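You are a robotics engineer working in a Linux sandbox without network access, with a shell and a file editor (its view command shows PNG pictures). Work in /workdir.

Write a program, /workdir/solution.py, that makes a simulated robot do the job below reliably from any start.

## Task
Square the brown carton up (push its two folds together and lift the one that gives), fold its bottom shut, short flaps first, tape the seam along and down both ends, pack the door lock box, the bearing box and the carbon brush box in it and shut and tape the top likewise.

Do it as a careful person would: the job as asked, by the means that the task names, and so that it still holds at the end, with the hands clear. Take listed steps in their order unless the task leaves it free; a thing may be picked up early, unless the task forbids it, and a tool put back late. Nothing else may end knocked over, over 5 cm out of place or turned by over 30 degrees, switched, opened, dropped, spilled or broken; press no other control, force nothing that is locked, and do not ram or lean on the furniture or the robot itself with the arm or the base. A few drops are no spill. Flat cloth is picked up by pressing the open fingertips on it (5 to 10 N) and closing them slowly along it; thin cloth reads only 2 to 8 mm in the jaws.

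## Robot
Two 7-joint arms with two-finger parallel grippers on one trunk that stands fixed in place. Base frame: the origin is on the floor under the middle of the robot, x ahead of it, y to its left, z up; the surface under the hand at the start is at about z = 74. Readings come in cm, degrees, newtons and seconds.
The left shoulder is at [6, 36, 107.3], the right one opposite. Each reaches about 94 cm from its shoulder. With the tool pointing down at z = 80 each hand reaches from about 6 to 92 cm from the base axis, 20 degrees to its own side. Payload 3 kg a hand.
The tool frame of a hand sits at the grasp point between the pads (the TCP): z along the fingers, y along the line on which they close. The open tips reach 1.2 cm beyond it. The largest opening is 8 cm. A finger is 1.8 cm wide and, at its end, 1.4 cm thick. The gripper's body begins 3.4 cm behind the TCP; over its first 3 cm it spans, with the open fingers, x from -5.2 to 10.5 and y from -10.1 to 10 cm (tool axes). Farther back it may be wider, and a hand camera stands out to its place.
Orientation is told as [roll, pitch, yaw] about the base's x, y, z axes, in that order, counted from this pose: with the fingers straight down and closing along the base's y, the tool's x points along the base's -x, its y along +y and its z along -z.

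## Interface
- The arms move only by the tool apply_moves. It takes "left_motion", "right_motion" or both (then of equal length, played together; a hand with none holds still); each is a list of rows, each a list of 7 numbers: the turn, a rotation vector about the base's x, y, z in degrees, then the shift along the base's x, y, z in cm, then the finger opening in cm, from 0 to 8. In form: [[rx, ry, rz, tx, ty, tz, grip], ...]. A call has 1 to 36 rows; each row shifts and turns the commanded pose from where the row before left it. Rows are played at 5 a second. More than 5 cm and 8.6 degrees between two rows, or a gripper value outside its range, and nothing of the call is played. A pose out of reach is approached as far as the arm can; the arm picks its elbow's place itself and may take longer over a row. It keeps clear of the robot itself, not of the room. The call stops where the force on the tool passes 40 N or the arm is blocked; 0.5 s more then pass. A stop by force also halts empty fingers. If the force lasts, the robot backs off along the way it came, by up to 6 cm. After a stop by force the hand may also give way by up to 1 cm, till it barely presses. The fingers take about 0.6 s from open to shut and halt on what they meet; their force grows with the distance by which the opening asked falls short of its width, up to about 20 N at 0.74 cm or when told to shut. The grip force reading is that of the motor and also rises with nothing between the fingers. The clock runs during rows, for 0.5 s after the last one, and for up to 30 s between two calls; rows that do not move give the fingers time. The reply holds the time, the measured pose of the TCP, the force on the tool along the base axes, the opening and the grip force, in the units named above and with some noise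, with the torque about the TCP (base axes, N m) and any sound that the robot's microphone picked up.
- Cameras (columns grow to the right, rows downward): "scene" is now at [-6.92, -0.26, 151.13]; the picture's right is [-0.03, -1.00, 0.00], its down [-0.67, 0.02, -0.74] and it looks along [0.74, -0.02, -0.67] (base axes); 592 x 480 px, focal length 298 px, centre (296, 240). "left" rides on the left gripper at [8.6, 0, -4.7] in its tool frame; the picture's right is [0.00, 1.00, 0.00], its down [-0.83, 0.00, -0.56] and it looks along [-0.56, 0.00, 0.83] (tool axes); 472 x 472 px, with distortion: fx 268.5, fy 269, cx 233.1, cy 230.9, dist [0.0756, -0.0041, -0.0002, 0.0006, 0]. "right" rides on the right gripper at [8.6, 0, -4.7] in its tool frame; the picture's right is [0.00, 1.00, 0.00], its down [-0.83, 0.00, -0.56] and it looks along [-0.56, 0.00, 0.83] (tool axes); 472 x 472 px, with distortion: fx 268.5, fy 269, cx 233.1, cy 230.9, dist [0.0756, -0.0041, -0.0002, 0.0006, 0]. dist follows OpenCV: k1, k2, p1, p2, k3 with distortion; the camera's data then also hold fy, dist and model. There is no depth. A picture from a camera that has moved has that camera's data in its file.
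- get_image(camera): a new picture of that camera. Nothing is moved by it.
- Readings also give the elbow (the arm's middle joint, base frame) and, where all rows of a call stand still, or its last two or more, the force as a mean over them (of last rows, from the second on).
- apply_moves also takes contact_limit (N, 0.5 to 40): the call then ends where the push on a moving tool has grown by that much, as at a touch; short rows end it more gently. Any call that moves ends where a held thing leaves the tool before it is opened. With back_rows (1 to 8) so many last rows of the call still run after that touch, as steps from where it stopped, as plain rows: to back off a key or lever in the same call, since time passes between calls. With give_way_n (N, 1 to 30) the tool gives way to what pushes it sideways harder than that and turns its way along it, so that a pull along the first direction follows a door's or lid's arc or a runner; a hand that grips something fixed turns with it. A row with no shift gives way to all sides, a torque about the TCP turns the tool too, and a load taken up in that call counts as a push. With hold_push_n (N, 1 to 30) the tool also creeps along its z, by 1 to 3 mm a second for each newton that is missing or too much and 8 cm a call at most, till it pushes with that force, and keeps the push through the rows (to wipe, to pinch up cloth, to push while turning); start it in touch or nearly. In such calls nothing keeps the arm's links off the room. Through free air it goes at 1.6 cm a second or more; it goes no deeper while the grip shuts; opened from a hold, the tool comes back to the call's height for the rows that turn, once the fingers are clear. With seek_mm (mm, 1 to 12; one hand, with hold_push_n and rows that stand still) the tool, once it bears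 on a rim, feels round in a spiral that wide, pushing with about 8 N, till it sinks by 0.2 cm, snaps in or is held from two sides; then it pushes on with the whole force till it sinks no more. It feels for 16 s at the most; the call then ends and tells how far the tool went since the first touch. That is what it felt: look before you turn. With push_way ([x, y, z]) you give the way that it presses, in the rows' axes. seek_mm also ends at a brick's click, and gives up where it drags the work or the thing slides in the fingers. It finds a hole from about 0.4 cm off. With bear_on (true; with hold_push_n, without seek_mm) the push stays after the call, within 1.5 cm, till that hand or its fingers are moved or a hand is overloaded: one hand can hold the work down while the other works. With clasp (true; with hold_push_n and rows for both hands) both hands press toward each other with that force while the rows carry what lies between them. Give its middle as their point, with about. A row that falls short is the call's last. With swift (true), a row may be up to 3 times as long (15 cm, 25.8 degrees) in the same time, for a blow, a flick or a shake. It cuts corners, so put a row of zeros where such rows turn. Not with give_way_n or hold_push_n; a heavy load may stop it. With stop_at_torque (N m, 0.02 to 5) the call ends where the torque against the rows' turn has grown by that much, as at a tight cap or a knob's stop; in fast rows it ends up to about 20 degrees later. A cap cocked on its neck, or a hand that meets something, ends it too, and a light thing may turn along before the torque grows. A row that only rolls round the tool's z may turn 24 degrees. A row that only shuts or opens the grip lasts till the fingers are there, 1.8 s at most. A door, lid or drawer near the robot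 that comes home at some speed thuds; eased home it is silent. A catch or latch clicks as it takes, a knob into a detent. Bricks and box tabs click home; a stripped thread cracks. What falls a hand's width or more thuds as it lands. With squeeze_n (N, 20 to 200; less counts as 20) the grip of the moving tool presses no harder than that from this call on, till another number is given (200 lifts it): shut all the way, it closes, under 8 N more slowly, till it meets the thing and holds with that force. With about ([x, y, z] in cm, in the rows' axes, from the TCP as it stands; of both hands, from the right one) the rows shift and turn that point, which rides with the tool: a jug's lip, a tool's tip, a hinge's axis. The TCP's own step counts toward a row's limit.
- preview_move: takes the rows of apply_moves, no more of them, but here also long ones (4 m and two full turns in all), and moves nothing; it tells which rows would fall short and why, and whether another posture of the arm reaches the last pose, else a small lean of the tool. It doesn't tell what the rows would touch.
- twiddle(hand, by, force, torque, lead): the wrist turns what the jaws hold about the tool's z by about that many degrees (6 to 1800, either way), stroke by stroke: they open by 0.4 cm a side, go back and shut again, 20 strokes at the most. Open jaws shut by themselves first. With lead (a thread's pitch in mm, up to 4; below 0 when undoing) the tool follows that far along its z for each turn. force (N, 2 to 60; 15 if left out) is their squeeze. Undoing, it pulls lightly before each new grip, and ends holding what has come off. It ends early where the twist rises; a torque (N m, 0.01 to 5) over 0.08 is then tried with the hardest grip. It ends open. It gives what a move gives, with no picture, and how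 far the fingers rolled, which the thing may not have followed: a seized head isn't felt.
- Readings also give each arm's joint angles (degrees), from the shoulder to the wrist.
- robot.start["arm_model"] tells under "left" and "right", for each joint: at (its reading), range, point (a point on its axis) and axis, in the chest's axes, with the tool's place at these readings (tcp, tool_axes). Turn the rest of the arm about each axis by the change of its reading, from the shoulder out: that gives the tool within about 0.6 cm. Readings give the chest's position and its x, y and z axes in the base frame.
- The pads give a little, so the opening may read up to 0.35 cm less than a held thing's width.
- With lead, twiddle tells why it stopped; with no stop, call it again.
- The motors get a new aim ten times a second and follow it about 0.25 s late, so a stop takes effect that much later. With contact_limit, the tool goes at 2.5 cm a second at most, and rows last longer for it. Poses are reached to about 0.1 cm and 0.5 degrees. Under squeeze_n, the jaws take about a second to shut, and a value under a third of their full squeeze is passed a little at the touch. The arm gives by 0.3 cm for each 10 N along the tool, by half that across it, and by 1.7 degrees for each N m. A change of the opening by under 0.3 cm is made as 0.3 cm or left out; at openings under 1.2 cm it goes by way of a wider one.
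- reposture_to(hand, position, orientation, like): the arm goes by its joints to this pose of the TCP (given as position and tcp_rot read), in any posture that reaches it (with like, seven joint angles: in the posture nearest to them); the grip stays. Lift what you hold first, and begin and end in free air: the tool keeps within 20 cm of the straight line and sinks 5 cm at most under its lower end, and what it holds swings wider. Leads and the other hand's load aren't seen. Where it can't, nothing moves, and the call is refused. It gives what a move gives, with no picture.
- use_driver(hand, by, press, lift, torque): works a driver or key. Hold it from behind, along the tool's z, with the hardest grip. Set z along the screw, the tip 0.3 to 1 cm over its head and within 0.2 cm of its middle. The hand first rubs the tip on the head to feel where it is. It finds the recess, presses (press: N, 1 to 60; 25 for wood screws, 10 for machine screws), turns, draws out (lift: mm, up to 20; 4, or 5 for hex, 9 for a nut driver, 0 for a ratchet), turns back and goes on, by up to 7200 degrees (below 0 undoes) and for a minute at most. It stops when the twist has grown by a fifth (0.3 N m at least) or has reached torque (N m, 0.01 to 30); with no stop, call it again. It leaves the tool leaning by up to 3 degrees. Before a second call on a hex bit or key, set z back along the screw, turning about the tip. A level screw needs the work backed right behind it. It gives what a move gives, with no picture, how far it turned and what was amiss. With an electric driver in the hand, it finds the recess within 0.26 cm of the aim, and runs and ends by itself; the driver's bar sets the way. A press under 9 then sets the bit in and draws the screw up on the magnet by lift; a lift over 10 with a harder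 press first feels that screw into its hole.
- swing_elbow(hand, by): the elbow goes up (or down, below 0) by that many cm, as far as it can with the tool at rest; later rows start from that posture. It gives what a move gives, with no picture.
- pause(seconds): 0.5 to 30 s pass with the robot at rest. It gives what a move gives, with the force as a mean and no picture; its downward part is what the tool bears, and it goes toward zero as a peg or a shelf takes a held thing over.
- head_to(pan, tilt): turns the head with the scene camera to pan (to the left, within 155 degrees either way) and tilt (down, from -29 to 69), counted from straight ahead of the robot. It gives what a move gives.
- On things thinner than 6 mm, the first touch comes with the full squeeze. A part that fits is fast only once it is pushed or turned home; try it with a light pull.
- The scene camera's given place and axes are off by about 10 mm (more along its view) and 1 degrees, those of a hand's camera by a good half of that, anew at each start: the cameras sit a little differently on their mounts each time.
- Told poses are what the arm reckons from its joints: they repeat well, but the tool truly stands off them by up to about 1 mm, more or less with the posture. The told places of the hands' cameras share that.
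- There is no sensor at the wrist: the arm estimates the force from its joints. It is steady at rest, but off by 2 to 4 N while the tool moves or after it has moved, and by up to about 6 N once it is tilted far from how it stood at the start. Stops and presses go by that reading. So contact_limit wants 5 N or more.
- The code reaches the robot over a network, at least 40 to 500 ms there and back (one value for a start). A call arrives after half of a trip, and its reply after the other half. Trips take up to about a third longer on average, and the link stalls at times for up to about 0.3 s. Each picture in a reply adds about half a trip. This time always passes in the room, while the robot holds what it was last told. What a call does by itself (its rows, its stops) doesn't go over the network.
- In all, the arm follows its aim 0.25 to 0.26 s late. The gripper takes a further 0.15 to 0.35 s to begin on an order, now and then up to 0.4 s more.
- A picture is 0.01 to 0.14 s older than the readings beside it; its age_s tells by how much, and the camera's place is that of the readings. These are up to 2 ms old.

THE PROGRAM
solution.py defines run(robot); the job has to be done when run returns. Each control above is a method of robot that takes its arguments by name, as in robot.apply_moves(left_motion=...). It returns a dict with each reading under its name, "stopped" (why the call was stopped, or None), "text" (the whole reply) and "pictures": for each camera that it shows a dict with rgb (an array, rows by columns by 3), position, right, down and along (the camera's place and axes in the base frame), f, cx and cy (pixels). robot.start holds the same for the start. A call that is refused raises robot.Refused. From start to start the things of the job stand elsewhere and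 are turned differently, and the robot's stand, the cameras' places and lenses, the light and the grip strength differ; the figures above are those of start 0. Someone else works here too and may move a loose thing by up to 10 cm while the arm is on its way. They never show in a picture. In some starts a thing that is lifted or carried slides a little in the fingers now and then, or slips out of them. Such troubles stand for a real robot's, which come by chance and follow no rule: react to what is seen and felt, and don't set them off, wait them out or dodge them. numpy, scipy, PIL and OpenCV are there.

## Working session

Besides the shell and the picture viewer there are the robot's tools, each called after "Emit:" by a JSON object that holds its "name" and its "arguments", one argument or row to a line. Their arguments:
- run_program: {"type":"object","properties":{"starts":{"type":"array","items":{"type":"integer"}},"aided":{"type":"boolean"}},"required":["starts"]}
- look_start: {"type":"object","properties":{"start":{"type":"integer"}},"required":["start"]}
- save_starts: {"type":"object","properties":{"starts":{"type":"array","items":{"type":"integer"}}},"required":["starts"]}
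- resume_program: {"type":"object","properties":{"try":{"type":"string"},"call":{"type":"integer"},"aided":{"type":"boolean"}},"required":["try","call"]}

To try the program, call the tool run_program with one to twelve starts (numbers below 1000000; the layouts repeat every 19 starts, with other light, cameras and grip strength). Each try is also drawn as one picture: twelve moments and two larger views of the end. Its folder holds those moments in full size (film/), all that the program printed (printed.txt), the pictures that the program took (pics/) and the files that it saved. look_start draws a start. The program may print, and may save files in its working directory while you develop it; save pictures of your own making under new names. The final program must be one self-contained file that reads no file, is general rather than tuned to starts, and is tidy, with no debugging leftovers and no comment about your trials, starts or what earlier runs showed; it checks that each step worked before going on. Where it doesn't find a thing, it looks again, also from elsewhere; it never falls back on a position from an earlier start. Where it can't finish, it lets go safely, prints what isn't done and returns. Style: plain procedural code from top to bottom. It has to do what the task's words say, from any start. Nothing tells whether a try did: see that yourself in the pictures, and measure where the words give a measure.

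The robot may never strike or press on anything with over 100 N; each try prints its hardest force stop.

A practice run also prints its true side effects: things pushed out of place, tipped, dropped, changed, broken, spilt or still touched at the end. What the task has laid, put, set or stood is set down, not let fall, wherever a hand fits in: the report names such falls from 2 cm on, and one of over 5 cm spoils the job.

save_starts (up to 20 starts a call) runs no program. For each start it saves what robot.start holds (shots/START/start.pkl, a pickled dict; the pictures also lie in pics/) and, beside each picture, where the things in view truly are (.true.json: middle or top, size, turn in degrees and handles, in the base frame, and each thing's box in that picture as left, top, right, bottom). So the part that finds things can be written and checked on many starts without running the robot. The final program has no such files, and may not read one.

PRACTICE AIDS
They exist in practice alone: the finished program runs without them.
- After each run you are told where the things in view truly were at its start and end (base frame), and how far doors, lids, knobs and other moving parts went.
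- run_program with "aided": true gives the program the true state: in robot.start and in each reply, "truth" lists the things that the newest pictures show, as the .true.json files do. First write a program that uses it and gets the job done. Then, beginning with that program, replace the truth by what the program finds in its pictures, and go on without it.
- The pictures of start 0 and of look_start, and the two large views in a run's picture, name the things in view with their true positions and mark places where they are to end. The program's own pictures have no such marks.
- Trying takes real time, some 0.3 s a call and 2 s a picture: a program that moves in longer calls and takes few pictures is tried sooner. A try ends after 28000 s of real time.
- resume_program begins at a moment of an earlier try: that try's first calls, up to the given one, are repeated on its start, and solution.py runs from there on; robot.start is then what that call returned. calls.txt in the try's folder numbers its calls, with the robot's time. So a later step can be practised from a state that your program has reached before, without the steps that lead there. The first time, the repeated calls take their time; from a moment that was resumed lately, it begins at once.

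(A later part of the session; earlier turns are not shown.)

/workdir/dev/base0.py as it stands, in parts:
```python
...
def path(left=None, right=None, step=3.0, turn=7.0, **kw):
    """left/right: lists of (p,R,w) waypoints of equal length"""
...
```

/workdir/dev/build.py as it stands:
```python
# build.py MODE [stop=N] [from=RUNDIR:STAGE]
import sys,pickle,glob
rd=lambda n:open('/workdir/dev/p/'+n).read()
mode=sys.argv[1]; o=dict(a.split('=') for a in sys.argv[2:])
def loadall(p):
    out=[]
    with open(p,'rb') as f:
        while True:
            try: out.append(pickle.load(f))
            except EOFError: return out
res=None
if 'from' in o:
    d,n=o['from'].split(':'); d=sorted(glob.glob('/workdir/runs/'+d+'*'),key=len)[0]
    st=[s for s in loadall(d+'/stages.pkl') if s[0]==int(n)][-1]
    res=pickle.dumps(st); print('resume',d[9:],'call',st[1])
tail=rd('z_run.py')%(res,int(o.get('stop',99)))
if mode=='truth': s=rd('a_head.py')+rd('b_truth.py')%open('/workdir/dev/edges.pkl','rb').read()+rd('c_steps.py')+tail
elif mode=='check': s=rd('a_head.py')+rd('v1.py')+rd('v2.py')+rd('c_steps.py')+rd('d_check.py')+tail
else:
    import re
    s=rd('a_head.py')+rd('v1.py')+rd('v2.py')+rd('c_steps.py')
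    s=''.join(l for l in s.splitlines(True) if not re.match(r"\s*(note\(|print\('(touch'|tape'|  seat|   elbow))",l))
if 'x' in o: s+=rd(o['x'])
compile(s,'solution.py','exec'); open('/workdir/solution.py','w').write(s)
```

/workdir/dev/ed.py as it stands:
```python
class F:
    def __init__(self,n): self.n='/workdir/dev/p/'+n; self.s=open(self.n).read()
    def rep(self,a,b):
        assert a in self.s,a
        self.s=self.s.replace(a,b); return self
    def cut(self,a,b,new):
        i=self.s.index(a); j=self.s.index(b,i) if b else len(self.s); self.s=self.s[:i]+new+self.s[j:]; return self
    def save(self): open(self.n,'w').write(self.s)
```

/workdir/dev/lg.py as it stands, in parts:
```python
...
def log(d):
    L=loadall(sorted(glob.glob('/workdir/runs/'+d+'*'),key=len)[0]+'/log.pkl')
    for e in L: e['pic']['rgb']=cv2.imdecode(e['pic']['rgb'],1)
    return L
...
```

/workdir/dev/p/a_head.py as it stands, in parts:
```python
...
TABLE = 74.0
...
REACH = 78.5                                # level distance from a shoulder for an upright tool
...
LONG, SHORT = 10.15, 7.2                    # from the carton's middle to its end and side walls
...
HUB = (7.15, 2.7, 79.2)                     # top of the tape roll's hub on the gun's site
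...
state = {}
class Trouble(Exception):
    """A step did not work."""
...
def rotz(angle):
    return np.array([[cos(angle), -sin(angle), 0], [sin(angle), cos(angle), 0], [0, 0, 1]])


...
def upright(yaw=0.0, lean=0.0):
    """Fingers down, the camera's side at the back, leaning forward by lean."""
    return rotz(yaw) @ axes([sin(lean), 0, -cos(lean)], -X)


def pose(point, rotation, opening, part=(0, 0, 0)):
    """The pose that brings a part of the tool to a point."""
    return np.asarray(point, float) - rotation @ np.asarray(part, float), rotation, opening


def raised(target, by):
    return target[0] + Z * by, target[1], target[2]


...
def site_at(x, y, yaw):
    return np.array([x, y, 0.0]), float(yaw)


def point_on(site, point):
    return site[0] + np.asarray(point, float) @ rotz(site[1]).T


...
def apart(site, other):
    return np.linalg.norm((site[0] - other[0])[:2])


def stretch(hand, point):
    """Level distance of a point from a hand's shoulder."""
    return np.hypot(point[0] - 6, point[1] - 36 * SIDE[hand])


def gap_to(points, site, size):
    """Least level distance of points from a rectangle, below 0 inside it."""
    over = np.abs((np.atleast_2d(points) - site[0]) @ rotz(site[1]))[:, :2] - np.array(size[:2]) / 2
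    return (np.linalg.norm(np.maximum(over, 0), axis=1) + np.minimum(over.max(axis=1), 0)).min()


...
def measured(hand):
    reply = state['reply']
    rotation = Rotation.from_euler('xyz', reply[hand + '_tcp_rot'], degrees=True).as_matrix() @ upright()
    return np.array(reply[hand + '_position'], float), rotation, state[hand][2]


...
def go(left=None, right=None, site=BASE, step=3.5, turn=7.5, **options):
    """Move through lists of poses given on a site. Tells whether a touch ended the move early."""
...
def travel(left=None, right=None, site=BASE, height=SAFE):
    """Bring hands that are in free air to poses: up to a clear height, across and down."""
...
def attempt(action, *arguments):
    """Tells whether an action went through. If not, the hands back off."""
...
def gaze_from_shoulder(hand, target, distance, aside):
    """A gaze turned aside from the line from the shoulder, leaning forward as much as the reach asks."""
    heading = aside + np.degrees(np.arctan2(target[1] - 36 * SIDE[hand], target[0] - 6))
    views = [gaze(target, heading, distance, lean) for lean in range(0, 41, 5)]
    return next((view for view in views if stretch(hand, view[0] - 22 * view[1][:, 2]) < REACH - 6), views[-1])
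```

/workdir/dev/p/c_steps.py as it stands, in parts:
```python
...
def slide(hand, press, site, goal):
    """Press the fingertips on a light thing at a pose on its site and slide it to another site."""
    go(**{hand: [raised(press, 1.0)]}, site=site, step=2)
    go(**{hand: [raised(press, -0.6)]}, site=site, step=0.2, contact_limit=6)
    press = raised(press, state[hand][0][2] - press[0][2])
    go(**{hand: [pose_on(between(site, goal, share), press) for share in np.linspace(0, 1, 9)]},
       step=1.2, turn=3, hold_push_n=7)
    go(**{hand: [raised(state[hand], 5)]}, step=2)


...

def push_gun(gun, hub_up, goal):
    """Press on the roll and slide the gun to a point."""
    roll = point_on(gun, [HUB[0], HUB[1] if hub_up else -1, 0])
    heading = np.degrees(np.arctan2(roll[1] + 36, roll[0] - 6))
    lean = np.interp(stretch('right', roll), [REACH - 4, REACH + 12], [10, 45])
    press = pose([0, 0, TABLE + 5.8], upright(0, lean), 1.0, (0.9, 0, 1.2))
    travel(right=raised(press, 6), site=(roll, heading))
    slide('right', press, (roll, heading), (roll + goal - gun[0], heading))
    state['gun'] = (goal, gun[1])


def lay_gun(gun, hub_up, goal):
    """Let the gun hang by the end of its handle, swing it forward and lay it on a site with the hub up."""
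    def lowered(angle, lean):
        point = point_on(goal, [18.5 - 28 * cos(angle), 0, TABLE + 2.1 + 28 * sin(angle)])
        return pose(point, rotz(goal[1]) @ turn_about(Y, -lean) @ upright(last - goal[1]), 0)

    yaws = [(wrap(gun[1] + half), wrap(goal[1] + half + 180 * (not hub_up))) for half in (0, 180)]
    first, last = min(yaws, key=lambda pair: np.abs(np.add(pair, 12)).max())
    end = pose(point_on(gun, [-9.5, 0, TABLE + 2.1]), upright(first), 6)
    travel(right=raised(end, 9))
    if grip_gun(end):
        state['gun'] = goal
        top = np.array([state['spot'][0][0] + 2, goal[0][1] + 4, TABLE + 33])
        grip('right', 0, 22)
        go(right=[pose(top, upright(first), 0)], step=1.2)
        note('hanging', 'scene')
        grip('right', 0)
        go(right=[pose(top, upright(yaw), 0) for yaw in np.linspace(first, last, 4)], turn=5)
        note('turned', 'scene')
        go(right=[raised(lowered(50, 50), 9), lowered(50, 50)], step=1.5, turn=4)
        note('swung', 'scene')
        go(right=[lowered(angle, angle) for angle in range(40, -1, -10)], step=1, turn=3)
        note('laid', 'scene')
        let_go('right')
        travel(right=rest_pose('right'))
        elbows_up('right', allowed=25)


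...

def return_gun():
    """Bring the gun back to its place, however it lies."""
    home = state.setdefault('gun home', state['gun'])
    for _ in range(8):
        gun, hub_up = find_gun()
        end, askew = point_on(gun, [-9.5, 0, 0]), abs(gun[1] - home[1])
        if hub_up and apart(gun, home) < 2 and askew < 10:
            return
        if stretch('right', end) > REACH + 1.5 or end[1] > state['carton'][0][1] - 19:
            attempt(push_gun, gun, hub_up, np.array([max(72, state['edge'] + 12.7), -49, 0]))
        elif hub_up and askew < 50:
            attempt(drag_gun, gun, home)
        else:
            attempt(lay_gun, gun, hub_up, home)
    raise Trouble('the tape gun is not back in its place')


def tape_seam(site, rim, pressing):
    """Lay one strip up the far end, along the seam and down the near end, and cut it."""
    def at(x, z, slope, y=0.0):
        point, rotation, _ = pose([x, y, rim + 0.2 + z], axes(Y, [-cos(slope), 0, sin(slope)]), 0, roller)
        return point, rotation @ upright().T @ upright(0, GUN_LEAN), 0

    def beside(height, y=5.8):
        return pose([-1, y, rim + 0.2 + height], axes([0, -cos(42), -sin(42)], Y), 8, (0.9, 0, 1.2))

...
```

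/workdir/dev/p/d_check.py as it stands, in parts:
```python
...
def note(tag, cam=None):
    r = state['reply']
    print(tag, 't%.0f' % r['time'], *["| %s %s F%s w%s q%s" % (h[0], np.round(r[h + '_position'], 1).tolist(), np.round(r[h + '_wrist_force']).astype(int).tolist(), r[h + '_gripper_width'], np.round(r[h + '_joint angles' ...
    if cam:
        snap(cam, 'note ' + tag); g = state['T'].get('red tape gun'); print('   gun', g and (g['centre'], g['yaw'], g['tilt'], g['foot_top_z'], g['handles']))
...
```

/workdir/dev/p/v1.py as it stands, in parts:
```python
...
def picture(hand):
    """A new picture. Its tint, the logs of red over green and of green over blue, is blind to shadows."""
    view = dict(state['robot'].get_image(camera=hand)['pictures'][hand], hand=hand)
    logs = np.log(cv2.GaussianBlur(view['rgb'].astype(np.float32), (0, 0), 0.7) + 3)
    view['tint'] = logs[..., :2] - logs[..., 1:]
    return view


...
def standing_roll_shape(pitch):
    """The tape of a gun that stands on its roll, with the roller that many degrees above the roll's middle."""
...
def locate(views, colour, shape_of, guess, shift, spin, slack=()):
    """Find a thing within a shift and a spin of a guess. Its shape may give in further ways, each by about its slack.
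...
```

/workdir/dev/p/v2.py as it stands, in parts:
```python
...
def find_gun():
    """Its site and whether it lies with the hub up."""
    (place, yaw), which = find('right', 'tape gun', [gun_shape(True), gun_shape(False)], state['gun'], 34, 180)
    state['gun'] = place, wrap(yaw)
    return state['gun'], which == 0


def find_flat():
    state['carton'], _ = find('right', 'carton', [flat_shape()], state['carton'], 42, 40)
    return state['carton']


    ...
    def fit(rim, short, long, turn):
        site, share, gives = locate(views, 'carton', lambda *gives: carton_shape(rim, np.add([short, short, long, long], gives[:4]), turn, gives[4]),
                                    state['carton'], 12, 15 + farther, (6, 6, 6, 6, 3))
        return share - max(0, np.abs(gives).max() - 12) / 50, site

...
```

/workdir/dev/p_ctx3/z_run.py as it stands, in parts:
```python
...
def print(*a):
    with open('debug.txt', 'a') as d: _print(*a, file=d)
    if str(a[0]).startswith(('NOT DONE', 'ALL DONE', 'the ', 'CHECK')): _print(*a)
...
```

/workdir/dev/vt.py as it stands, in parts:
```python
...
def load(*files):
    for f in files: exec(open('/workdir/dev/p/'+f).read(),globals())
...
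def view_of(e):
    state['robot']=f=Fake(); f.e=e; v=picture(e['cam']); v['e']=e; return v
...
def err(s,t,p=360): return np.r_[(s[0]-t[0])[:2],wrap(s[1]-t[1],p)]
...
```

View /tmp/a.png

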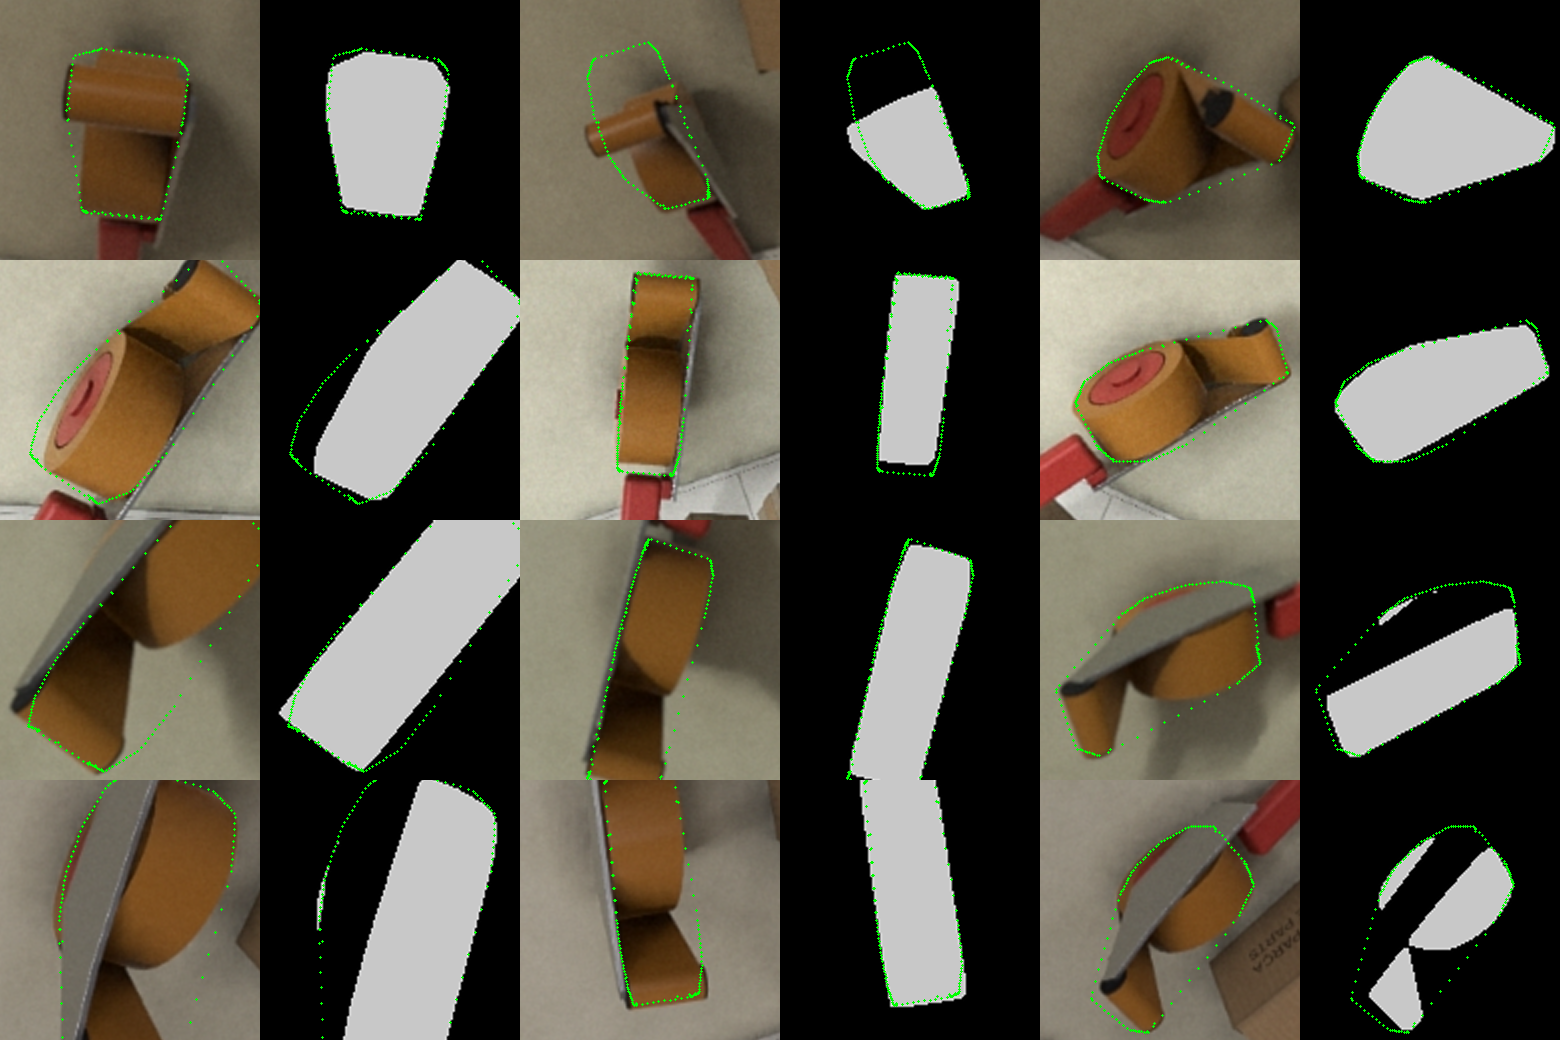

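```bash
cd /workdir/dev; cat > t16.py <<'E'
import vt,sys,time; from vt import *
vt.load('a_head.py','v1.py'); globals().update(vars(vt))
for s in (101,102,60,103):
  E=[e for e in log('048_start%d'%s) if 'return_gun' in e['tag']][-5:]
  t=[e['truth'].get('red tape gun') for e in E if 'red tape gun' in e['truth']][-1]
  state.update(E[0]['state']); V=[view_of(e) for e in E]; g=site_at(*t['centre'][:2],t['yaw'])
  print(s,t['centre'],t['yaw'],'guess',state['gun'])
  for idx in ((2,3),(2,3,4),(0,1,2,3,4)):
    t0=time.time()
    r=[locate([V[i] for i in idx],'tape',lambda:standing_roll_shape(p),state['gun'],24,180) for p in (50,-20)]
    b=int(r[1][1]>r[0][1]); e=err(r[b][0],g); print('  ',idx,[round(float(x[1]),2) for x in r],np.round(e[:2]@rotz(g[1])[:2,:2],1),round(e[2]),'%.1fs'%(time.time()-t0))
E
python t16.py
```

```text
101 [90.0, -21.7, 78.9] -177.0 guess (array([ 79.60160615, -20.84692523,   0.        ]), 0.0)
   (2, 3) [0.69, 0.32] [3.7 0.1] 1 5.2s
   (2, 3, 4) [0.74, 0.31] [3.7 0.2] 0 7.5s
   (0, 1, 2, 3, 4) [0.75, 0.28] [3.8 0.1] 1 13.3s
102 [84.4, -27.1, 81.7] 155.0 guess (array([ 68.39369165, -25.64151685,   0.        ]), 0.0)
   (2, 3) [0.5, 0.62] [ 3.1 -0.1] 0 5.4s
   (2, 3, 4) [0.43, 0.57] [ 3.3 -0.1] -3 7.7s
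   (0, 1, 2, 3, 4) [0.37, 0.44] [ 3.3 -0.3] -1 12.5s
60 [62.1, -38.6, 78.9] -55.0 guess (array([ 65.43768326, -46.83959957,   0.        ]), 0.0)
   (2, 3) [0.71, 0.59] [3.7 0.3] -1 5.2s
   (2, 3, 4) [0.63, 0.5] [3.7 0.2] -1 7.8s
   (0, 1, 2, 3, 4) [0.6, 0.36] [3.6 0.1] 0 13.1s
103 [61.0, -22.8, 78.5] -19.0 guess (array([ 64.0488544 , -36.10668363,   0.        ]), 0.0)
   (2, 3) [0.52, 0.48] [3.7 0.3] 3 5.5s
   (2, 3, 4) [0.56, 0.56] [11.4  1.8] -177 7.8s
   (0, 1, 2, 3, 4) [0.51, 0.14] [3.5 0.2] 4 13.4s
```

```bash
cd /workdir/dev; cat > /tmp/e1.py <<'E'
import sys; sys.path.insert(0,'/workdir/dev')
from ed import F
f=F('v2.py')
f.rep('''def find_flat():''','''def find_standing_roll():
    """The site of the roll, for a gun that has come to stand on it."""
    views = []
    for aside in (-30, 30):
        travel(right=gaze_from_shoulder('right', state['gun'][0] + Z * (TABLE + 3), 46, aside), height=98)
        views.append(picture('right'))
    fits = [locate(views, 'tape', lambda: standing_roll_shape(pitch), state['gun'], 24, 180) for pitch in (50, -20)]
    site, share, _ = max(fits, key=lambda fit: fit[1])
    if share < 0.4 or gap_to(site[0], state['carton'], (2 * LONG, 2 * SHORT)) < 1:
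        raise Trouble('the roll of tape is not to be seen')
    return site


def find_flat():''').save()
f=F('c_steps.py')
f.rep('''    go(**{hand: [raised(press, 1.0)]}, site=site, step=2)
    go(**{hand: [raised(press, -0.6)]}, site=site, step=0.2, contact_limit=6)
''','''    if not go(**{hand: [raised(press, 1.0)]}, site=site, step=0.5, contact_limit=12):
        go(**{hand: [raised(press, -0.6)]}, site=site, step=0.2, contact_limit=6)
''')
f.cut('def push_gun(','def lay_gun(','''def push_roll(roll, height, shift):
    """Press on the gun's roll at a height and push it by a shift."""
    heading = np.degrees(np.arctan2(roll[1] + 36, roll[0] - 6))
    lean = np.interp(stretch('right', roll), [REACH - 4, REACH + 12], [10, 45])
    press = pose([0, 0, TABLE + height], upright(0, lean), 1.0, (0.9, 0, 1.2))
    travel(right=raised(press, 10), site=(roll, heading))
    state['gun'] = (state['gun'][0] + shift, state['gun'][1])
    slide('right', press, (roll, heading), (roll + shift, heading))


def topple_gun(clearing):
    """Lay a gun that stands on its roll over to the side where there is room."""
    roll, yaw = state['gun'] = find_standing_roll()
    across = rotz(yaw) @ Y
    push_roll(roll, 10.8, np.copysign(8, across @ (clearing - roll)) * across)
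    note('toppled', 'scene')


''')
f.cut('def return_gun(','def tape_seam(','''def return_gun():
    """Bring the gun back to its place, however it lies."""
    home = state.setdefault('gun home', state['gun'])
    clearing = np.array([max(72, state['edge'] + 12.7), -49, 0])
    for _ in range(10):
        try:
            gun, hub_up = find_gun()
        except Trouble as trouble:
            print(trouble)
            topple_gun(clearing)
            continue
        end, askew = point_on(gun, [-9.5, 0, 0]), abs(gun[1] - home[1])
        if hub_up and apart(gun, home) < 2 and askew < 10:
            return
        if stretch('right', end) > REACH + 1.5 or end[1] > state['carton'][0][1] - 19:
            attempt(push_roll, point_on(gun, [HUB[0], HUB[1] if hub_up else -1, 0]), 5.8, clearing - gun[0])
        elif hub_up and askew < 50:
            attempt(drag_gun, gun, home)
        else:
            attempt(lay_gun, gun, hub_up, home)
    raise Trouble('the tape gun is not back in its place')


''').save()
E
python /tmp/e1.py; grep -n "push_gun" p/*.py; grep -n "^# \|CHECK\|NOT DONE" ../runs/048_start101/debug.txt | head -30; grep -n "c[0-9]* " ../runs/048_start101/debug.txt | tail -12; tail -20 ../runs/048_start101/calls.txt
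```

```text
1:# 0 look over the table call 0 t 0.0
9:# 1 make room call 12 t 11.2
72:# 2 square the carton up call 67 t 111.0
113:# 3 stand it bottom up call 101 t 195.8
126:# 4 fold the bottom shut call 112 t 222.5
151:# 5 tape the bottom call 134 t 275.1
181:CHECK drop 2 0.34 [ 73. -47.  94.] ([61.5, -41.3, 76.9], -24.0, 0)
274:# 6 turn the carton over call 241 t 484.8
299:# 7 bend the top flaps out call 263 t 537.1
322:# 8 pack the boxes call 285 t 588.0
389:# 9 fold the top shut call 351 t 699.7
432:# 10 tape the top call 388 t 798.8
453:CHECK drop 3 0.71 [ 80. -21. 107.] ([90.0, -21.7, 78.9], -177.0, 90)
472:NOT DONE: tape the top - Trouble('the tape gun is not to be seen') | line ['tape_shut:1413', 'tape_shut:1232', 'return_gun:1121', 'find_gun:573', 'find:549']
448:      c404 apply t824.3 | l [64.4, -6.0, 86.0] F[-1, 0, 22] w6.92 | r [72.9, -56.2, 83.0] F[3, 1, -1] w2.18  
449:      c405 apply t825.1 | l [64.4, -6.0, 86.0] F[-2, 0, 22] w6.92 | r [72.9, -56.2, 83.0] F[3, 1, -2] w2.18  
450:      c406 apply t828.8 | l [64.4, -6.0, 86.0] F[-2, 1, 23] w6.92 | r [71.0, -30.2, 107.8] F[-1, 2, -3] w2.18  
451:      c407 apply t831.4 | l [64.4, -6.1, 86.0] F[-1, 0, 22] w6.92 | r [79.7, -20.8, 107.1] F[-2, 0, 1] w3.98 thud 
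452:      c408 pause t833.5 | l [64.4, -6.1, 86.0] F[-1, 0, 22] w6.92 | r [79.7, -20.8, 107.0] F[-2, 0, 1] w3.98  
455:      c410 apply t835.6 | l [61.8, -5.8, 96.8] F[0, 1, 2] w6.97 | r [79.8, -20.8, 107.0] F[-2, 0, 1] w3.98  
456:      c411 apply t839.0 | l [44.0, 34.9, 108.1] F[0, 1, 1] w7.98 | r [79.8, -20.8, 107.1] F[-5, 1, 1] w3.98  
457:      c412 apply t843.2 | l [44.0, 34.9, 108.0] F[0, 1, 2] w7.98 | r [76.7, -20.4, 104.5] F[0, 0, 1] w7.98  
460:      c414 apply t845.6 | l [44.0, 34.9, 108.1] F[-1, 1, 1] w7.98 | r [74.4, -20.9, 110.0] F[2, 2, 2] w7.98  
463:      c416 apply t849.2 | l [44.0, 35.0, 108.0] F[-1, 0, 0] w7.98 | r [72.2, -16.1, 115.5] F[0, 1, 1] w7.98  
466:      c418 apply t855.4 | l [44.0, 34.9, 108.0] F[-2, 2, 0] w7.98 | r [77.7, -35.4, 113.1] F[0, 0, 1] w7.98  
469:      c420 apply t860.2 | l [44.0, 34.9, 108.1] F[0, 1, 0] w7.98 | r [77.5, -22.8, 118.0] F[0, 0, 0] w7.98  
403 821.9 s get_image
404 824.3 s apply_moves
405 825.1 s apply_moves
406 828.8 s apply_moves
407 831.4 s apply_moves
408 833.5 s pause
409 833.6 s get_image
410 835.6 s apply_moves
411 839.0 s apply_moves
412 843.2 s apply_moves
413 843.2 s get_image
414 845.6 s apply_moves
415 845.7 s get_image
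416 849.2 s apply_moves
417 849.2 s get_image
418 855.4 s apply_moves
419 855.4 s get_image
420 860.2 s apply_moves
421 860.3 s get_image
422 864.8 s get_image
```

```bash
cd /workdir/dev; cat > p/x4.py <<'E'

def _recover():
    state.update(left=(None, None, 8), right=(None, None, 8)); state.update(left=measured('left'), right=measured('right'))
    state['gun'] = site_at(max(state['right'][0][0], state['carton'][0][0]), state['right'][0][1], 0)
    state.setdefault('gun home', _HOME)
    return_gun(); note('returned', 'scene'); print('CHECK home', state['gun home'], state['gun'])
_HOME = site_at(76, -55, 10)
STEPS = tuple((n, _recover, ()) for n, f, a in STEPS)
E
for s in 101 102 60 103; do echo $s; grep -n "^# " ../runs/048_start$s/debug.txt | tail -1; awk '/CHECK drop/{l=NR} {a[NR]=$0} END{for(i=l;i<l+5;i++) print substr(a[i],1,130)}' ../runs/048_start$s/debug.txt; done; python build.py check x=x4.py from=048_start101:10 stop=11
```

```text
101
432:# 10 tape the top call 388 t 798.8
CHECK drop 3 0.71 [ 80. -21. 107.] ([90.0, -21.7, 78.9], -177.0, 90)
the gun was dropped
      c410 apply t835.6 | l [61.8, -5.8, 96.8] F[0, 1, 2] w6.97 | r [79.8, -20.8, 107.0] F[-2, 0, 1] w3.98  
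      c411 apply t839.0 | l [44.0, 34.9, 108.1] F[0, 1, 1] w7.98 | r [79.8, -20.8, 107.1] F[-5, 1, 1] w3.98  
      c412 apply t843.2 | l [44.0, 34.9, 108.0] F[0, 1, 2] w7.98 | r [76.7, -20.4, 104.5] F[0, 0, 1] w7.98  
102
134:# 5 tape the bottom call 119 t 246.5
CHECK drop 3 0.36 [ 68. -26. 114.] ([84.4, -27.1, 81.7], 155.0, 90)
the gun was dropped
      c141 apply t282.2 | l [55.1, -6.1, 103.9] F[0, 1, -2] w6.99 | r [68.5, -25.6, 114.3] F[2, -3, 2] w4.0  
      c142 apply t285.2 | l [44.0, 35.0, 108.0] F[0, -2, 0] w8.0 | r [68.4, -25.5, 114.3] F[1, -3, 4] w4.0  
      c143 apply t289.2 | l [44.0, 35.0, 108.0] F[0, -1, 0] w8.0 | r [65.5, -25.0, 104.6] F[0, 0, 2] w8.0  
60
111:# 5 tape the bottom call 99 t 260.3
CHECK drop 2 0.61 [ 65. -47. 102.] ([68.7, -45.5, 89.7], -12.0, 79)
the gun was dropped
      c120 apply t303.1 | l [55.5, -14.7, 103.9] F[3, 1, -3] w6.99 | r [65.5, -46.9, 102.5] F[0, 1, 3] w4.13  
      c121 apply t306.8 | l [44.0, 35.0, 108.0] F[0, -1, 0] w8.0 | r [65.5, -46.9, 102.5] F[-1, 0, 4] w4.12  
      c122 apply t309.8 | l [44.0, 35.0, 108.0] F[1, 0, 0] w8.0 | r [62.5, -44.4, 104.3] F[0, 0, -1] w8.0  
103
369:# 10 tape the top call 332 t 722.2
CHECK drop 2 0.69 [ 64. -36. 100.] ([61.0, -22.8, 78.5], -19.0, 90)
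the gun was dropped
      c353 apply t758.3 | l [54.8, -5.8, 96.8] F[3, -1, -4] w7.0 | r [63.8, -36.0, 99.9] F[0, -3, 0] w4.01  
      c354 apply t760.4 | l [54.7, -5.8, 96.9] F[3, -1, -3] w7.0 | r [63.7, -39.3, 111.1] F[0, -4, 0] w4.01  
      c355 apply t763.9 | l [44.0, 35.0, 108.1] F[1, 0, 0] w7.99 | r [63.7, -39.2, 111.2] F[1, -4, -1] w4.01  
resume runs/048_start101 call 388
```

```bash
cd /workdir/dev; cat > mk4.py <<'E'
import pickle,sys
def loadall(p):
    out=[]
    with open(p,'rb') as f:
        while True:
            try: out.append(pickle.load(f))
            except EOFError: return out
S={t:[s for s in loadall('/workdir/runs/048_start%d/stages.pkl'%n) if s[0]==k][-1][2] for n,k,t in ((101,10,839.0),(102,5,285.2),(60,5,306.8),(103,10,763.9))}
open('p/x4.py','w').write('''
_S = %r
def _recover():
    S = pickle.loads(_S); state.update(S[min(S, key=lambda t: abs(t - state['reply']['time']))])
    state.update(left=(None, None, 8), right=(None, None, 8)); state.update(left=measured('left'), right=measured('right'))
    state.setdefault('gun home', state['gun'])
    state['gun'] = site_at(max(state['right'][0][0], state['carton'][0][0]), state['right'][0][1], 0)
    return_gun(); note('returned', 'scene'); print('CHECK home', state['gun home'], state['gun'])
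STEPS = (('recover', _recover, ()),)
''' % pickle.dumps(S))
E
python mk4.py; python build.py check x=x4.py
```

```text
(no output)
```

Emit:
{"name": "resume_program", "arguments": {
  "try": "048_start102",
  "call": 142,
  "aided": true
}}

```text
start 102: the program ran to its end; ended at 416 s after 60 calls; force stops 0; side effects: none; picture: runs/049_start102/film.png
truly, at the start (base frame, cm): brown carton middle [66.0, -12.8, 74.2], turned -80.0 degrees; door lock box middle [64.7, 18.5, 76.0], turned 158.0 degrees; brown carton inside top [61.6, -13.6, 81.3], turned -80.0 degrees; bearing box middle [83.3, 24.3, 75.0], turned -155.0 degrees; carbon brush box middle [83.4, 8.0, 75.3], turned 49.0 degrees; brown carton back bottom flap middle [59.9, -28.1, 75.1], turned to 0.0 degrees (shut 90.0, open 0.0); brown carton front bottom flap middle [57.5, -14.3, 74.2], turned to 0.0 degrees (shut 90.0, open 0.0); brown carton left bottom flap middle [57.4, -11.3, 74.8], turned to 0.0 degrees (shut 90.0, open 0.0); brown carton back wall middle [68.4, -26.6, 75.1], turned to 178.0 degrees (shut 90.0, open 0.0); brown carton left wall middle [65.5, -9.8, 74.8], turned to 2.0 degrees (shut 90.0, open 0.0); brown carton back top flap middle [76.9, -25.1, 75.1], turned to 0.0 degrees (shut 90.0, open 0.0); brown carton front top flap middle [74.5, -11.3, 74.2], turned to 0.0 degrees (shut 90.0, open 0.0); brown carton left top flap middle [73.6, -8.4, 74.8], turned to 0.0 degrees (shut 90.0, open 0.0)
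truly, at the end (base frame, cm): brown carton middle [62.3, -13.1, 86.1], turned 0.0 degrees; door lock box middle [56.0, 28.0, 76.0], turned 90.0 degrees; brown carton inside top [62.3, -5.9, 90.6], turned 0.0 degrees; bearing box middle [66.0, 26.0, 75.0], turned 180.0 degrees; carbon brush box middle [67.1, 34.9, 75.3], turned 0.0 degrees; brown carton back bottom flap middle [62.9, -1.6, 93.4], turned to 53.2 degrees (shut 90.0, open 0.0); brown carton back wall middle [62.9, 1.2, 86.1], turned to 92.8 degrees (shut 90.0, open 0.0)
truly, parts that move: brown carton back bottom flap turns from 90 (shut) to 0 (open) degrees: 0 at the start, 0 to 90.3 on the way, 53.2 at the end; brown carton front bottom flap turns from 90 (shut) to 0 (open) degrees: 0 at the start, -0.1 to 90.3 on the way, 53.2 at the end; brown carton left bottom flap turns from 90 (shut) to 0 (open) degrees: 0 at the start, 0 to 167.8 on the way, 89.5 at the end; brown carton back wall turns from 90 (shut) to 0 (open) degrees: 178 at the start, 45 to 178 on the way, 92.8 at the end; brown carton left wall turns from 90 (shut) to 0 (open) degrees: 2 at the start, 2 to 135 on the way, 87.2 at the end; brown carton back top flap turns from 90 (shut) to 0 (open) degrees: 0 at the start, -0.2 to 1 on the way, 1 at the end; brown carton front top flap turns from 90 (shut) to 0 (open) degrees: 0 at the start, 0 to 0.9 on the way, 0.1 at the end; brown carton left top flap turns from 90 (shut) to 0 (open) degrees: 0 at the start, 0 to 0 on the way, -0 at the end
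the tape gun is not to be seen
the tape gun is not to be seen
NOT DONE: recover - Trouble('the roll of tape is not to be seen') | line ['_recover:1450', 'return_gun:1155', 'topple_gun:1091', 'find_standing_roll:596']
```

Emit:
{"name": "resume_program", "arguments": {
  "try": "048_start60",
  "call": 121,
  "aided": true
}}

```text
start 60: the program ran to its end; ended at 349 s after 15 calls; force stops 0; side effects: wc gun on the floor; picture: runs/050_start60/film.png
truly, at the start (base frame, cm): brown carton middle [73.6, -24.6, 74.2], turned -72.0 degrees; door lock box middle [66.7, -6.9, 76.0], turned 143.0 degrees; brown carton inside top [69.4, -26.0, 81.3], turned -72.0 degrees; bearing box middle [67.5, 18.9, 75.0], turned 105.0 degrees; carbon brush box middle [67.4, 3.8, 75.3], turned -87.0 degrees; brown carton front bottom flap middle [65.4, -27.2, 74.2], turned to 0.0 degrees (shut 90.0, open 0.0); brown carton left bottom flap middle [64.9, -24.2, 74.8], turned to 0.0 degrees (shut 90.0, open 0.0); brown carton back bottom flap middle [69.6, -40.5, 75.1], turned to 0.0 degrees (shut 90.0, open 0.0); brown carton right bottom flap middle [70.9, -43.3, 74.4], turned to -0.0 degrees (shut 90.0, open 0.0); brown carton left wall middle [72.7, -21.7, 74.8], turned to 2.0 degrees (shut 90.0, open 0.0); brown carton back wall middle [77.9, -37.9, 75.1], turned to 178.0 degrees (shut 90.0, open 0.0); red tape gun middle [70.5, -57.0, 76.9], turned 12.0 degrees
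truly, at the end (base frame, cm): brown carton middle [62.6, -21.9, 86.1], turned -1.0 degrees; door lock box middle [77.3, 20.2, 76.0], turned 90.0 degrees; brown carton inside top [62.6, -14.7, 90.6], turned -1.0 degrees; bearing box middle [67.5, 18.9, 75.0], turned 105.0 degrees; carbon brush box middle [56.3, 18.4, 75.3], turned -90.0 degrees; brown carton front bottom flap middle [62.6, -19.1, 93.4], turned to 53.0 degrees (shut 90.0, open 0.0); brown carton left bottom flap middle [56.3, -14.8, 90.8], turned to 89.6 degrees (shut 90.0, open 0.0); brown carton right bottom flap middle [69.6, -14.7, 90.8], turned to 89.8 degrees (shut 90.0, open 0.0)
truly, parts that move: brown carton front bottom flap turns from 90 (shut) to 0 (open) degrees: 0 at the start, -0.1 to 90 on the way, 53 at the end; brown carton left bottom flap turns from 90 (shut) to 0 (open) degrees: 0 at the start, 0 to 165.6 on the way, 89.6 at the end; brown carton back bottom flap turns from 90 (shut) to 0 (open) degrees: 0 at the start, 0 to 90.3 on the way, 53.2 at the end; brown carton right bottom flap turns from 90 (shut) to 0 (open) degrees: -0 at the start, -0 to 168.3 on the way, 89.8 at the end; brown carton left wall turns from 90 (shut) to 0 (open) degrees: 2 at the start, 2 to 135 on the way, 87.2 at the end; brown carton back wall turns from 90 (shut) to 0 (open) degrees: 178 at the start, 45 to 178 on the way, 92.8 at the end; brown carton left top flap turns from 90 (shut) to 0 (open) degrees: 0 at the start, 0 to 0 on the way, 0 at the end; brown carton front top flap turns from 90 (shut) to 0 (open) degrees: 0 at the start, -0.2 to 1.2 on the way, -0.2 at the end
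the tape gun is not to be seen
NOT DONE: recover - Trouble('the roll of tape is not to be seen') | line ['_recover:1450', 'return_gun:1155', 'topple_gun:1091', 'find_standing_roll:596']
```

Emit:
{"name": "resume_program", "arguments": {
  "try": "048_start101",
  "call": 411,
  "aided": true
}}

```text
start 101: the program ran to its end; ended at 886 s after 19 calls; force stops 1, the hardest at 40 N; side effects: wc gun is still touched; picture: runs/051_start101/film.png
truly, at the start (base frame, cm): brown carton middle [78.5, -23.9, 74.2], turned -103.0 degrees; door lock box middle [70.8, 2.7, 76.0], turned -47.0 degrees; brown carton inside top [74.2, -22.9, 81.3], turned -103.0 degrees; bearing box middle [84.4, -1.2, 75.0], turned -13.0 degrees; carbon brush box middle [73.6, 17.4, 75.3], turned -16.0 degrees; brown carton back bottom flap middle [66.9, -35.6, 75.1], turned to 0.0 degrees (shut 90.0, open 0.0); brown carton right bottom flap middle [66.6, -38.6, 74.4], turned to -0.0 degrees (shut 90.0, open 0.0); brown carton front bottom flap middle [70.1, -22.0, 74.2], turned to 0.0 degrees (shut 90.0, open 0.0); brown carton left bottom flap middle [71.1, -19.1, 74.8], turned to 0.0 degrees (shut 90.0, open 0.0); brown carton back wall middle [75.3, -37.5, 75.1], turned to 178.0 degrees (shut 90.0, open 0.0); brown carton left wall middle [79.2, -21.0, 74.8], turned to 2.0 degrees (shut 90.0, open 0.0)
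truly, at the end (base frame, cm): brown carton middle [69.2, 1.4, 79.2], turned -1.0 degrees; door lock box middle [69.4, -4.6, 79.0], turned 89.0 degrees; brown carton inside top [69.1, -5.8, 74.8], turned -1.0 degrees; bearing box middle [74.6, -4.8, 75.7], turned 1.0 degrees; carbon brush box middle [64.3, -5.1, 76.0], turned 90.0 degrees; red tape gun middle [90.1, -22.5, 78.9], turned -174.0 degrees; brown carton right wall middle [79.5, -5.9, 79.2], turned to 88.3 degrees (shut 90.0, open 0.0); brown carton right top flap middle [76.0, -5.9, 84.0], turned to 88.1 degrees (shut 90.0, open 0.0); brown carton back top flap middle [69.5, -10.2, 86.6], turned to 50.5 degrees (shut 90.0, open 0.0); leaflet middle [114.7, -22.2, 87.3], turned -93.0 degrees; brown carton front top flap middle [69.2, -1.3, 86.6], turned to 49.6 degrees (shut 90.0, open 0.0); brown carton left top flap middle [62.7, -5.6, 84.0], turned to 88.0 degrees (shut 90.0, open 0.0); brown carton front bottom flap middle [69.2, -2.1, 74.2], turned to 90.0 degrees (shut 90.0, open 0.0); brown carton left bottom flap middle [62.7, -5.6, 74.5], turned to 89.7 degrees (shut 90.0, open 0.0); brown carton left wall middle [59.2, -5.7, 79.2], turned to 88.3 degrees (shut 90.0, open 0.0)
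truly, parts that move: brown carton back bottom flap turns from 90 (shut) to 0 (open) degrees: 0 at the start, 0 to 90.3 on the way, 90 at the end; brown carton right bottom flap turns from 90 (shut) to 0 (open) degrees: -0 at the start, -0 to 166.1 on the way, 89.7 at the end; brown carton front bottom flap turns from 90 (shut) to 0 (open) degrees: 0 at the start, -0.1 to 90.3 on the way, 90 at the end; brown carton left bottom flap turns from 90 (shut) to 0 (open) degrees: 0 at the start, 0 to 166.5 on the way, 89.7 at the end; brown carton back wall turns from 90 (shut) to 0 (open) degrees: 178 at the start, 45 to 178 on the way, 91.7 at the end; brown carton left wall turns from 90 (shut) to 0 (open) degrees: 2 at the start, 2 to 135 on the way, 88.3 at the end; brown carton left top flap turns from 90 (shut) to 0 (open) degrees: 0 at the start, -101 to 166.4 on the way, 88 at the end; brown carton back top flap turns from 90 (shut) to 0 (open) degrees: 0 at the start, -97.4 to 90.3 on the way, 50.5 at the end
the tape gun is not to be seen
NOT DONE: recover - Trouble('stopped in row 5 (right hand): the force on the tool passed its limit at 40 N (the readings are from after the stop); the commanded pose is now the measured one') | line ['_recover:1450', 'return_gun:1155', 'topple_gun:1093', 'push_roll:1086', 'slide:720', 'go:183']
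```

Emit:
{"name": "resume_program", "arguments": {
  "try": "048_start103",
  "call": 355,
  "aided": true
}}

```text
start 103: the program ran to its end; ended at 944 s after 75 calls; force stops 0; side effects: wc gun on the floor; picture: runs/052_start103/film.png
truly, at the start (base frame, cm): brown carton middle [64.2, -8.6, 74.2], turned -100.0 degrees; door lock box middle [59.4, 23.8, 76.0], turned -119.0 degrees; brown carton inside top [59.8, -7.9, 81.3], turned -100.0 degrees; bearing box middle [82.5, 18.4, 75.0], turned 117.0 degrees; carbon brush box middle [72.6, 15.0, 75.3], turned 25.0 degrees; brown carton back wall middle [61.8, -22.4, 75.1], turned to 178.0 degrees (shut 90.0, open 0.0); brown carton back bottom flap middle [53.3, -21.0, 75.1], turned to 0.0 degrees (shut 90.0, open 0.0); brown carton back top flap middle [70.3, -23.9, 75.1], turned to 0.0 degrees (shut 90.0, open 0.0); brown carton front bottom flap middle [55.7, -7.2, 74.2], turned to 0.0 degrees (shut 90.0, open 0.0); brown carton front top flap middle [72.7, -10.1, 74.2], turned to 0.0 degrees (shut 90.0, open 0.0); brown carton left wall middle [64.7, -5.7, 74.8], turned to 2.0 degrees (shut 90.0, open 0.0); brown carton left bottom flap middle [56.6, -4.3, 74.8], turned to 0.0 degrees (shut 90.0, open 0.0); brown carton left top flap middle [72.8, -7.1, 74.8], turned to 0.0 degrees (shut 90.0, open 0.0)
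truly, at the end (base frame, cm): brown carton middle [62.5, 2.1, 79.2], turned -4.0 degrees; door lock box middle [62.4, -4.4, 76.3], turned 89.0 degrees; brown carton inside top [62.0, -5.0, 74.8], turned -4.0 degrees; bearing box middle [62.4, -4.0, 79.3], turned 178.0 degrees; carbon brush box middle [62.4, -3.9, 81.6], turned 87.0 degrees
truly, parts that move: brown carton back wall turns from 90 (shut) to 0 (open) degrees: 178 at the start, 45 to 178 on the way, 92 at the end; brown carton back bottom flap turns from 90 (shut) to 0 (open) degrees: 0 at the start, 0 to 90.3 on the way, 90 at the end; brown carton back top flap turns from 90 (shut) to 0 (open) degrees: 0 at the start, -96.2 to 89.3 on the way, 49.9 at the end; brown carton front bottom flap turns from 90 (shut) to 0 (open) degrees: 0 at the start, 0 to 90.3 on the way, 90 at the end; brown carton front top flap turns from 90 (shut) to 0 (open) degrees: 0 at the start, -100.2 to 90.3 on the way, 49.5 at the end; brown carton left wall turns from 90 (shut) to 0 (open) degrees: 2 at the start, 2 to 135 on the way, 88 at the end; brown carton left bottom flap turns from 90 (shut) to 0 (open) degrees: 0 at the start, 0 to 166.9 on the way, 89.7 at the end; brown carton left top flap turns from 90 (shut) to 0 (open) degrees: 0 at the start, -96.5 to 165.4 on the way, 88.3 at the end
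the tape gun is not to be seen
the tape gun is not to be seen
the tape gun is not to be seen
the tape gun is not to be seen
NOT DONE: recover - Trouble('the roll of tape is not to be seen') | line ['_recover:1450', 'return_gun:1155', 'topple_gun:1091', 'find_standing_roll:596']
```

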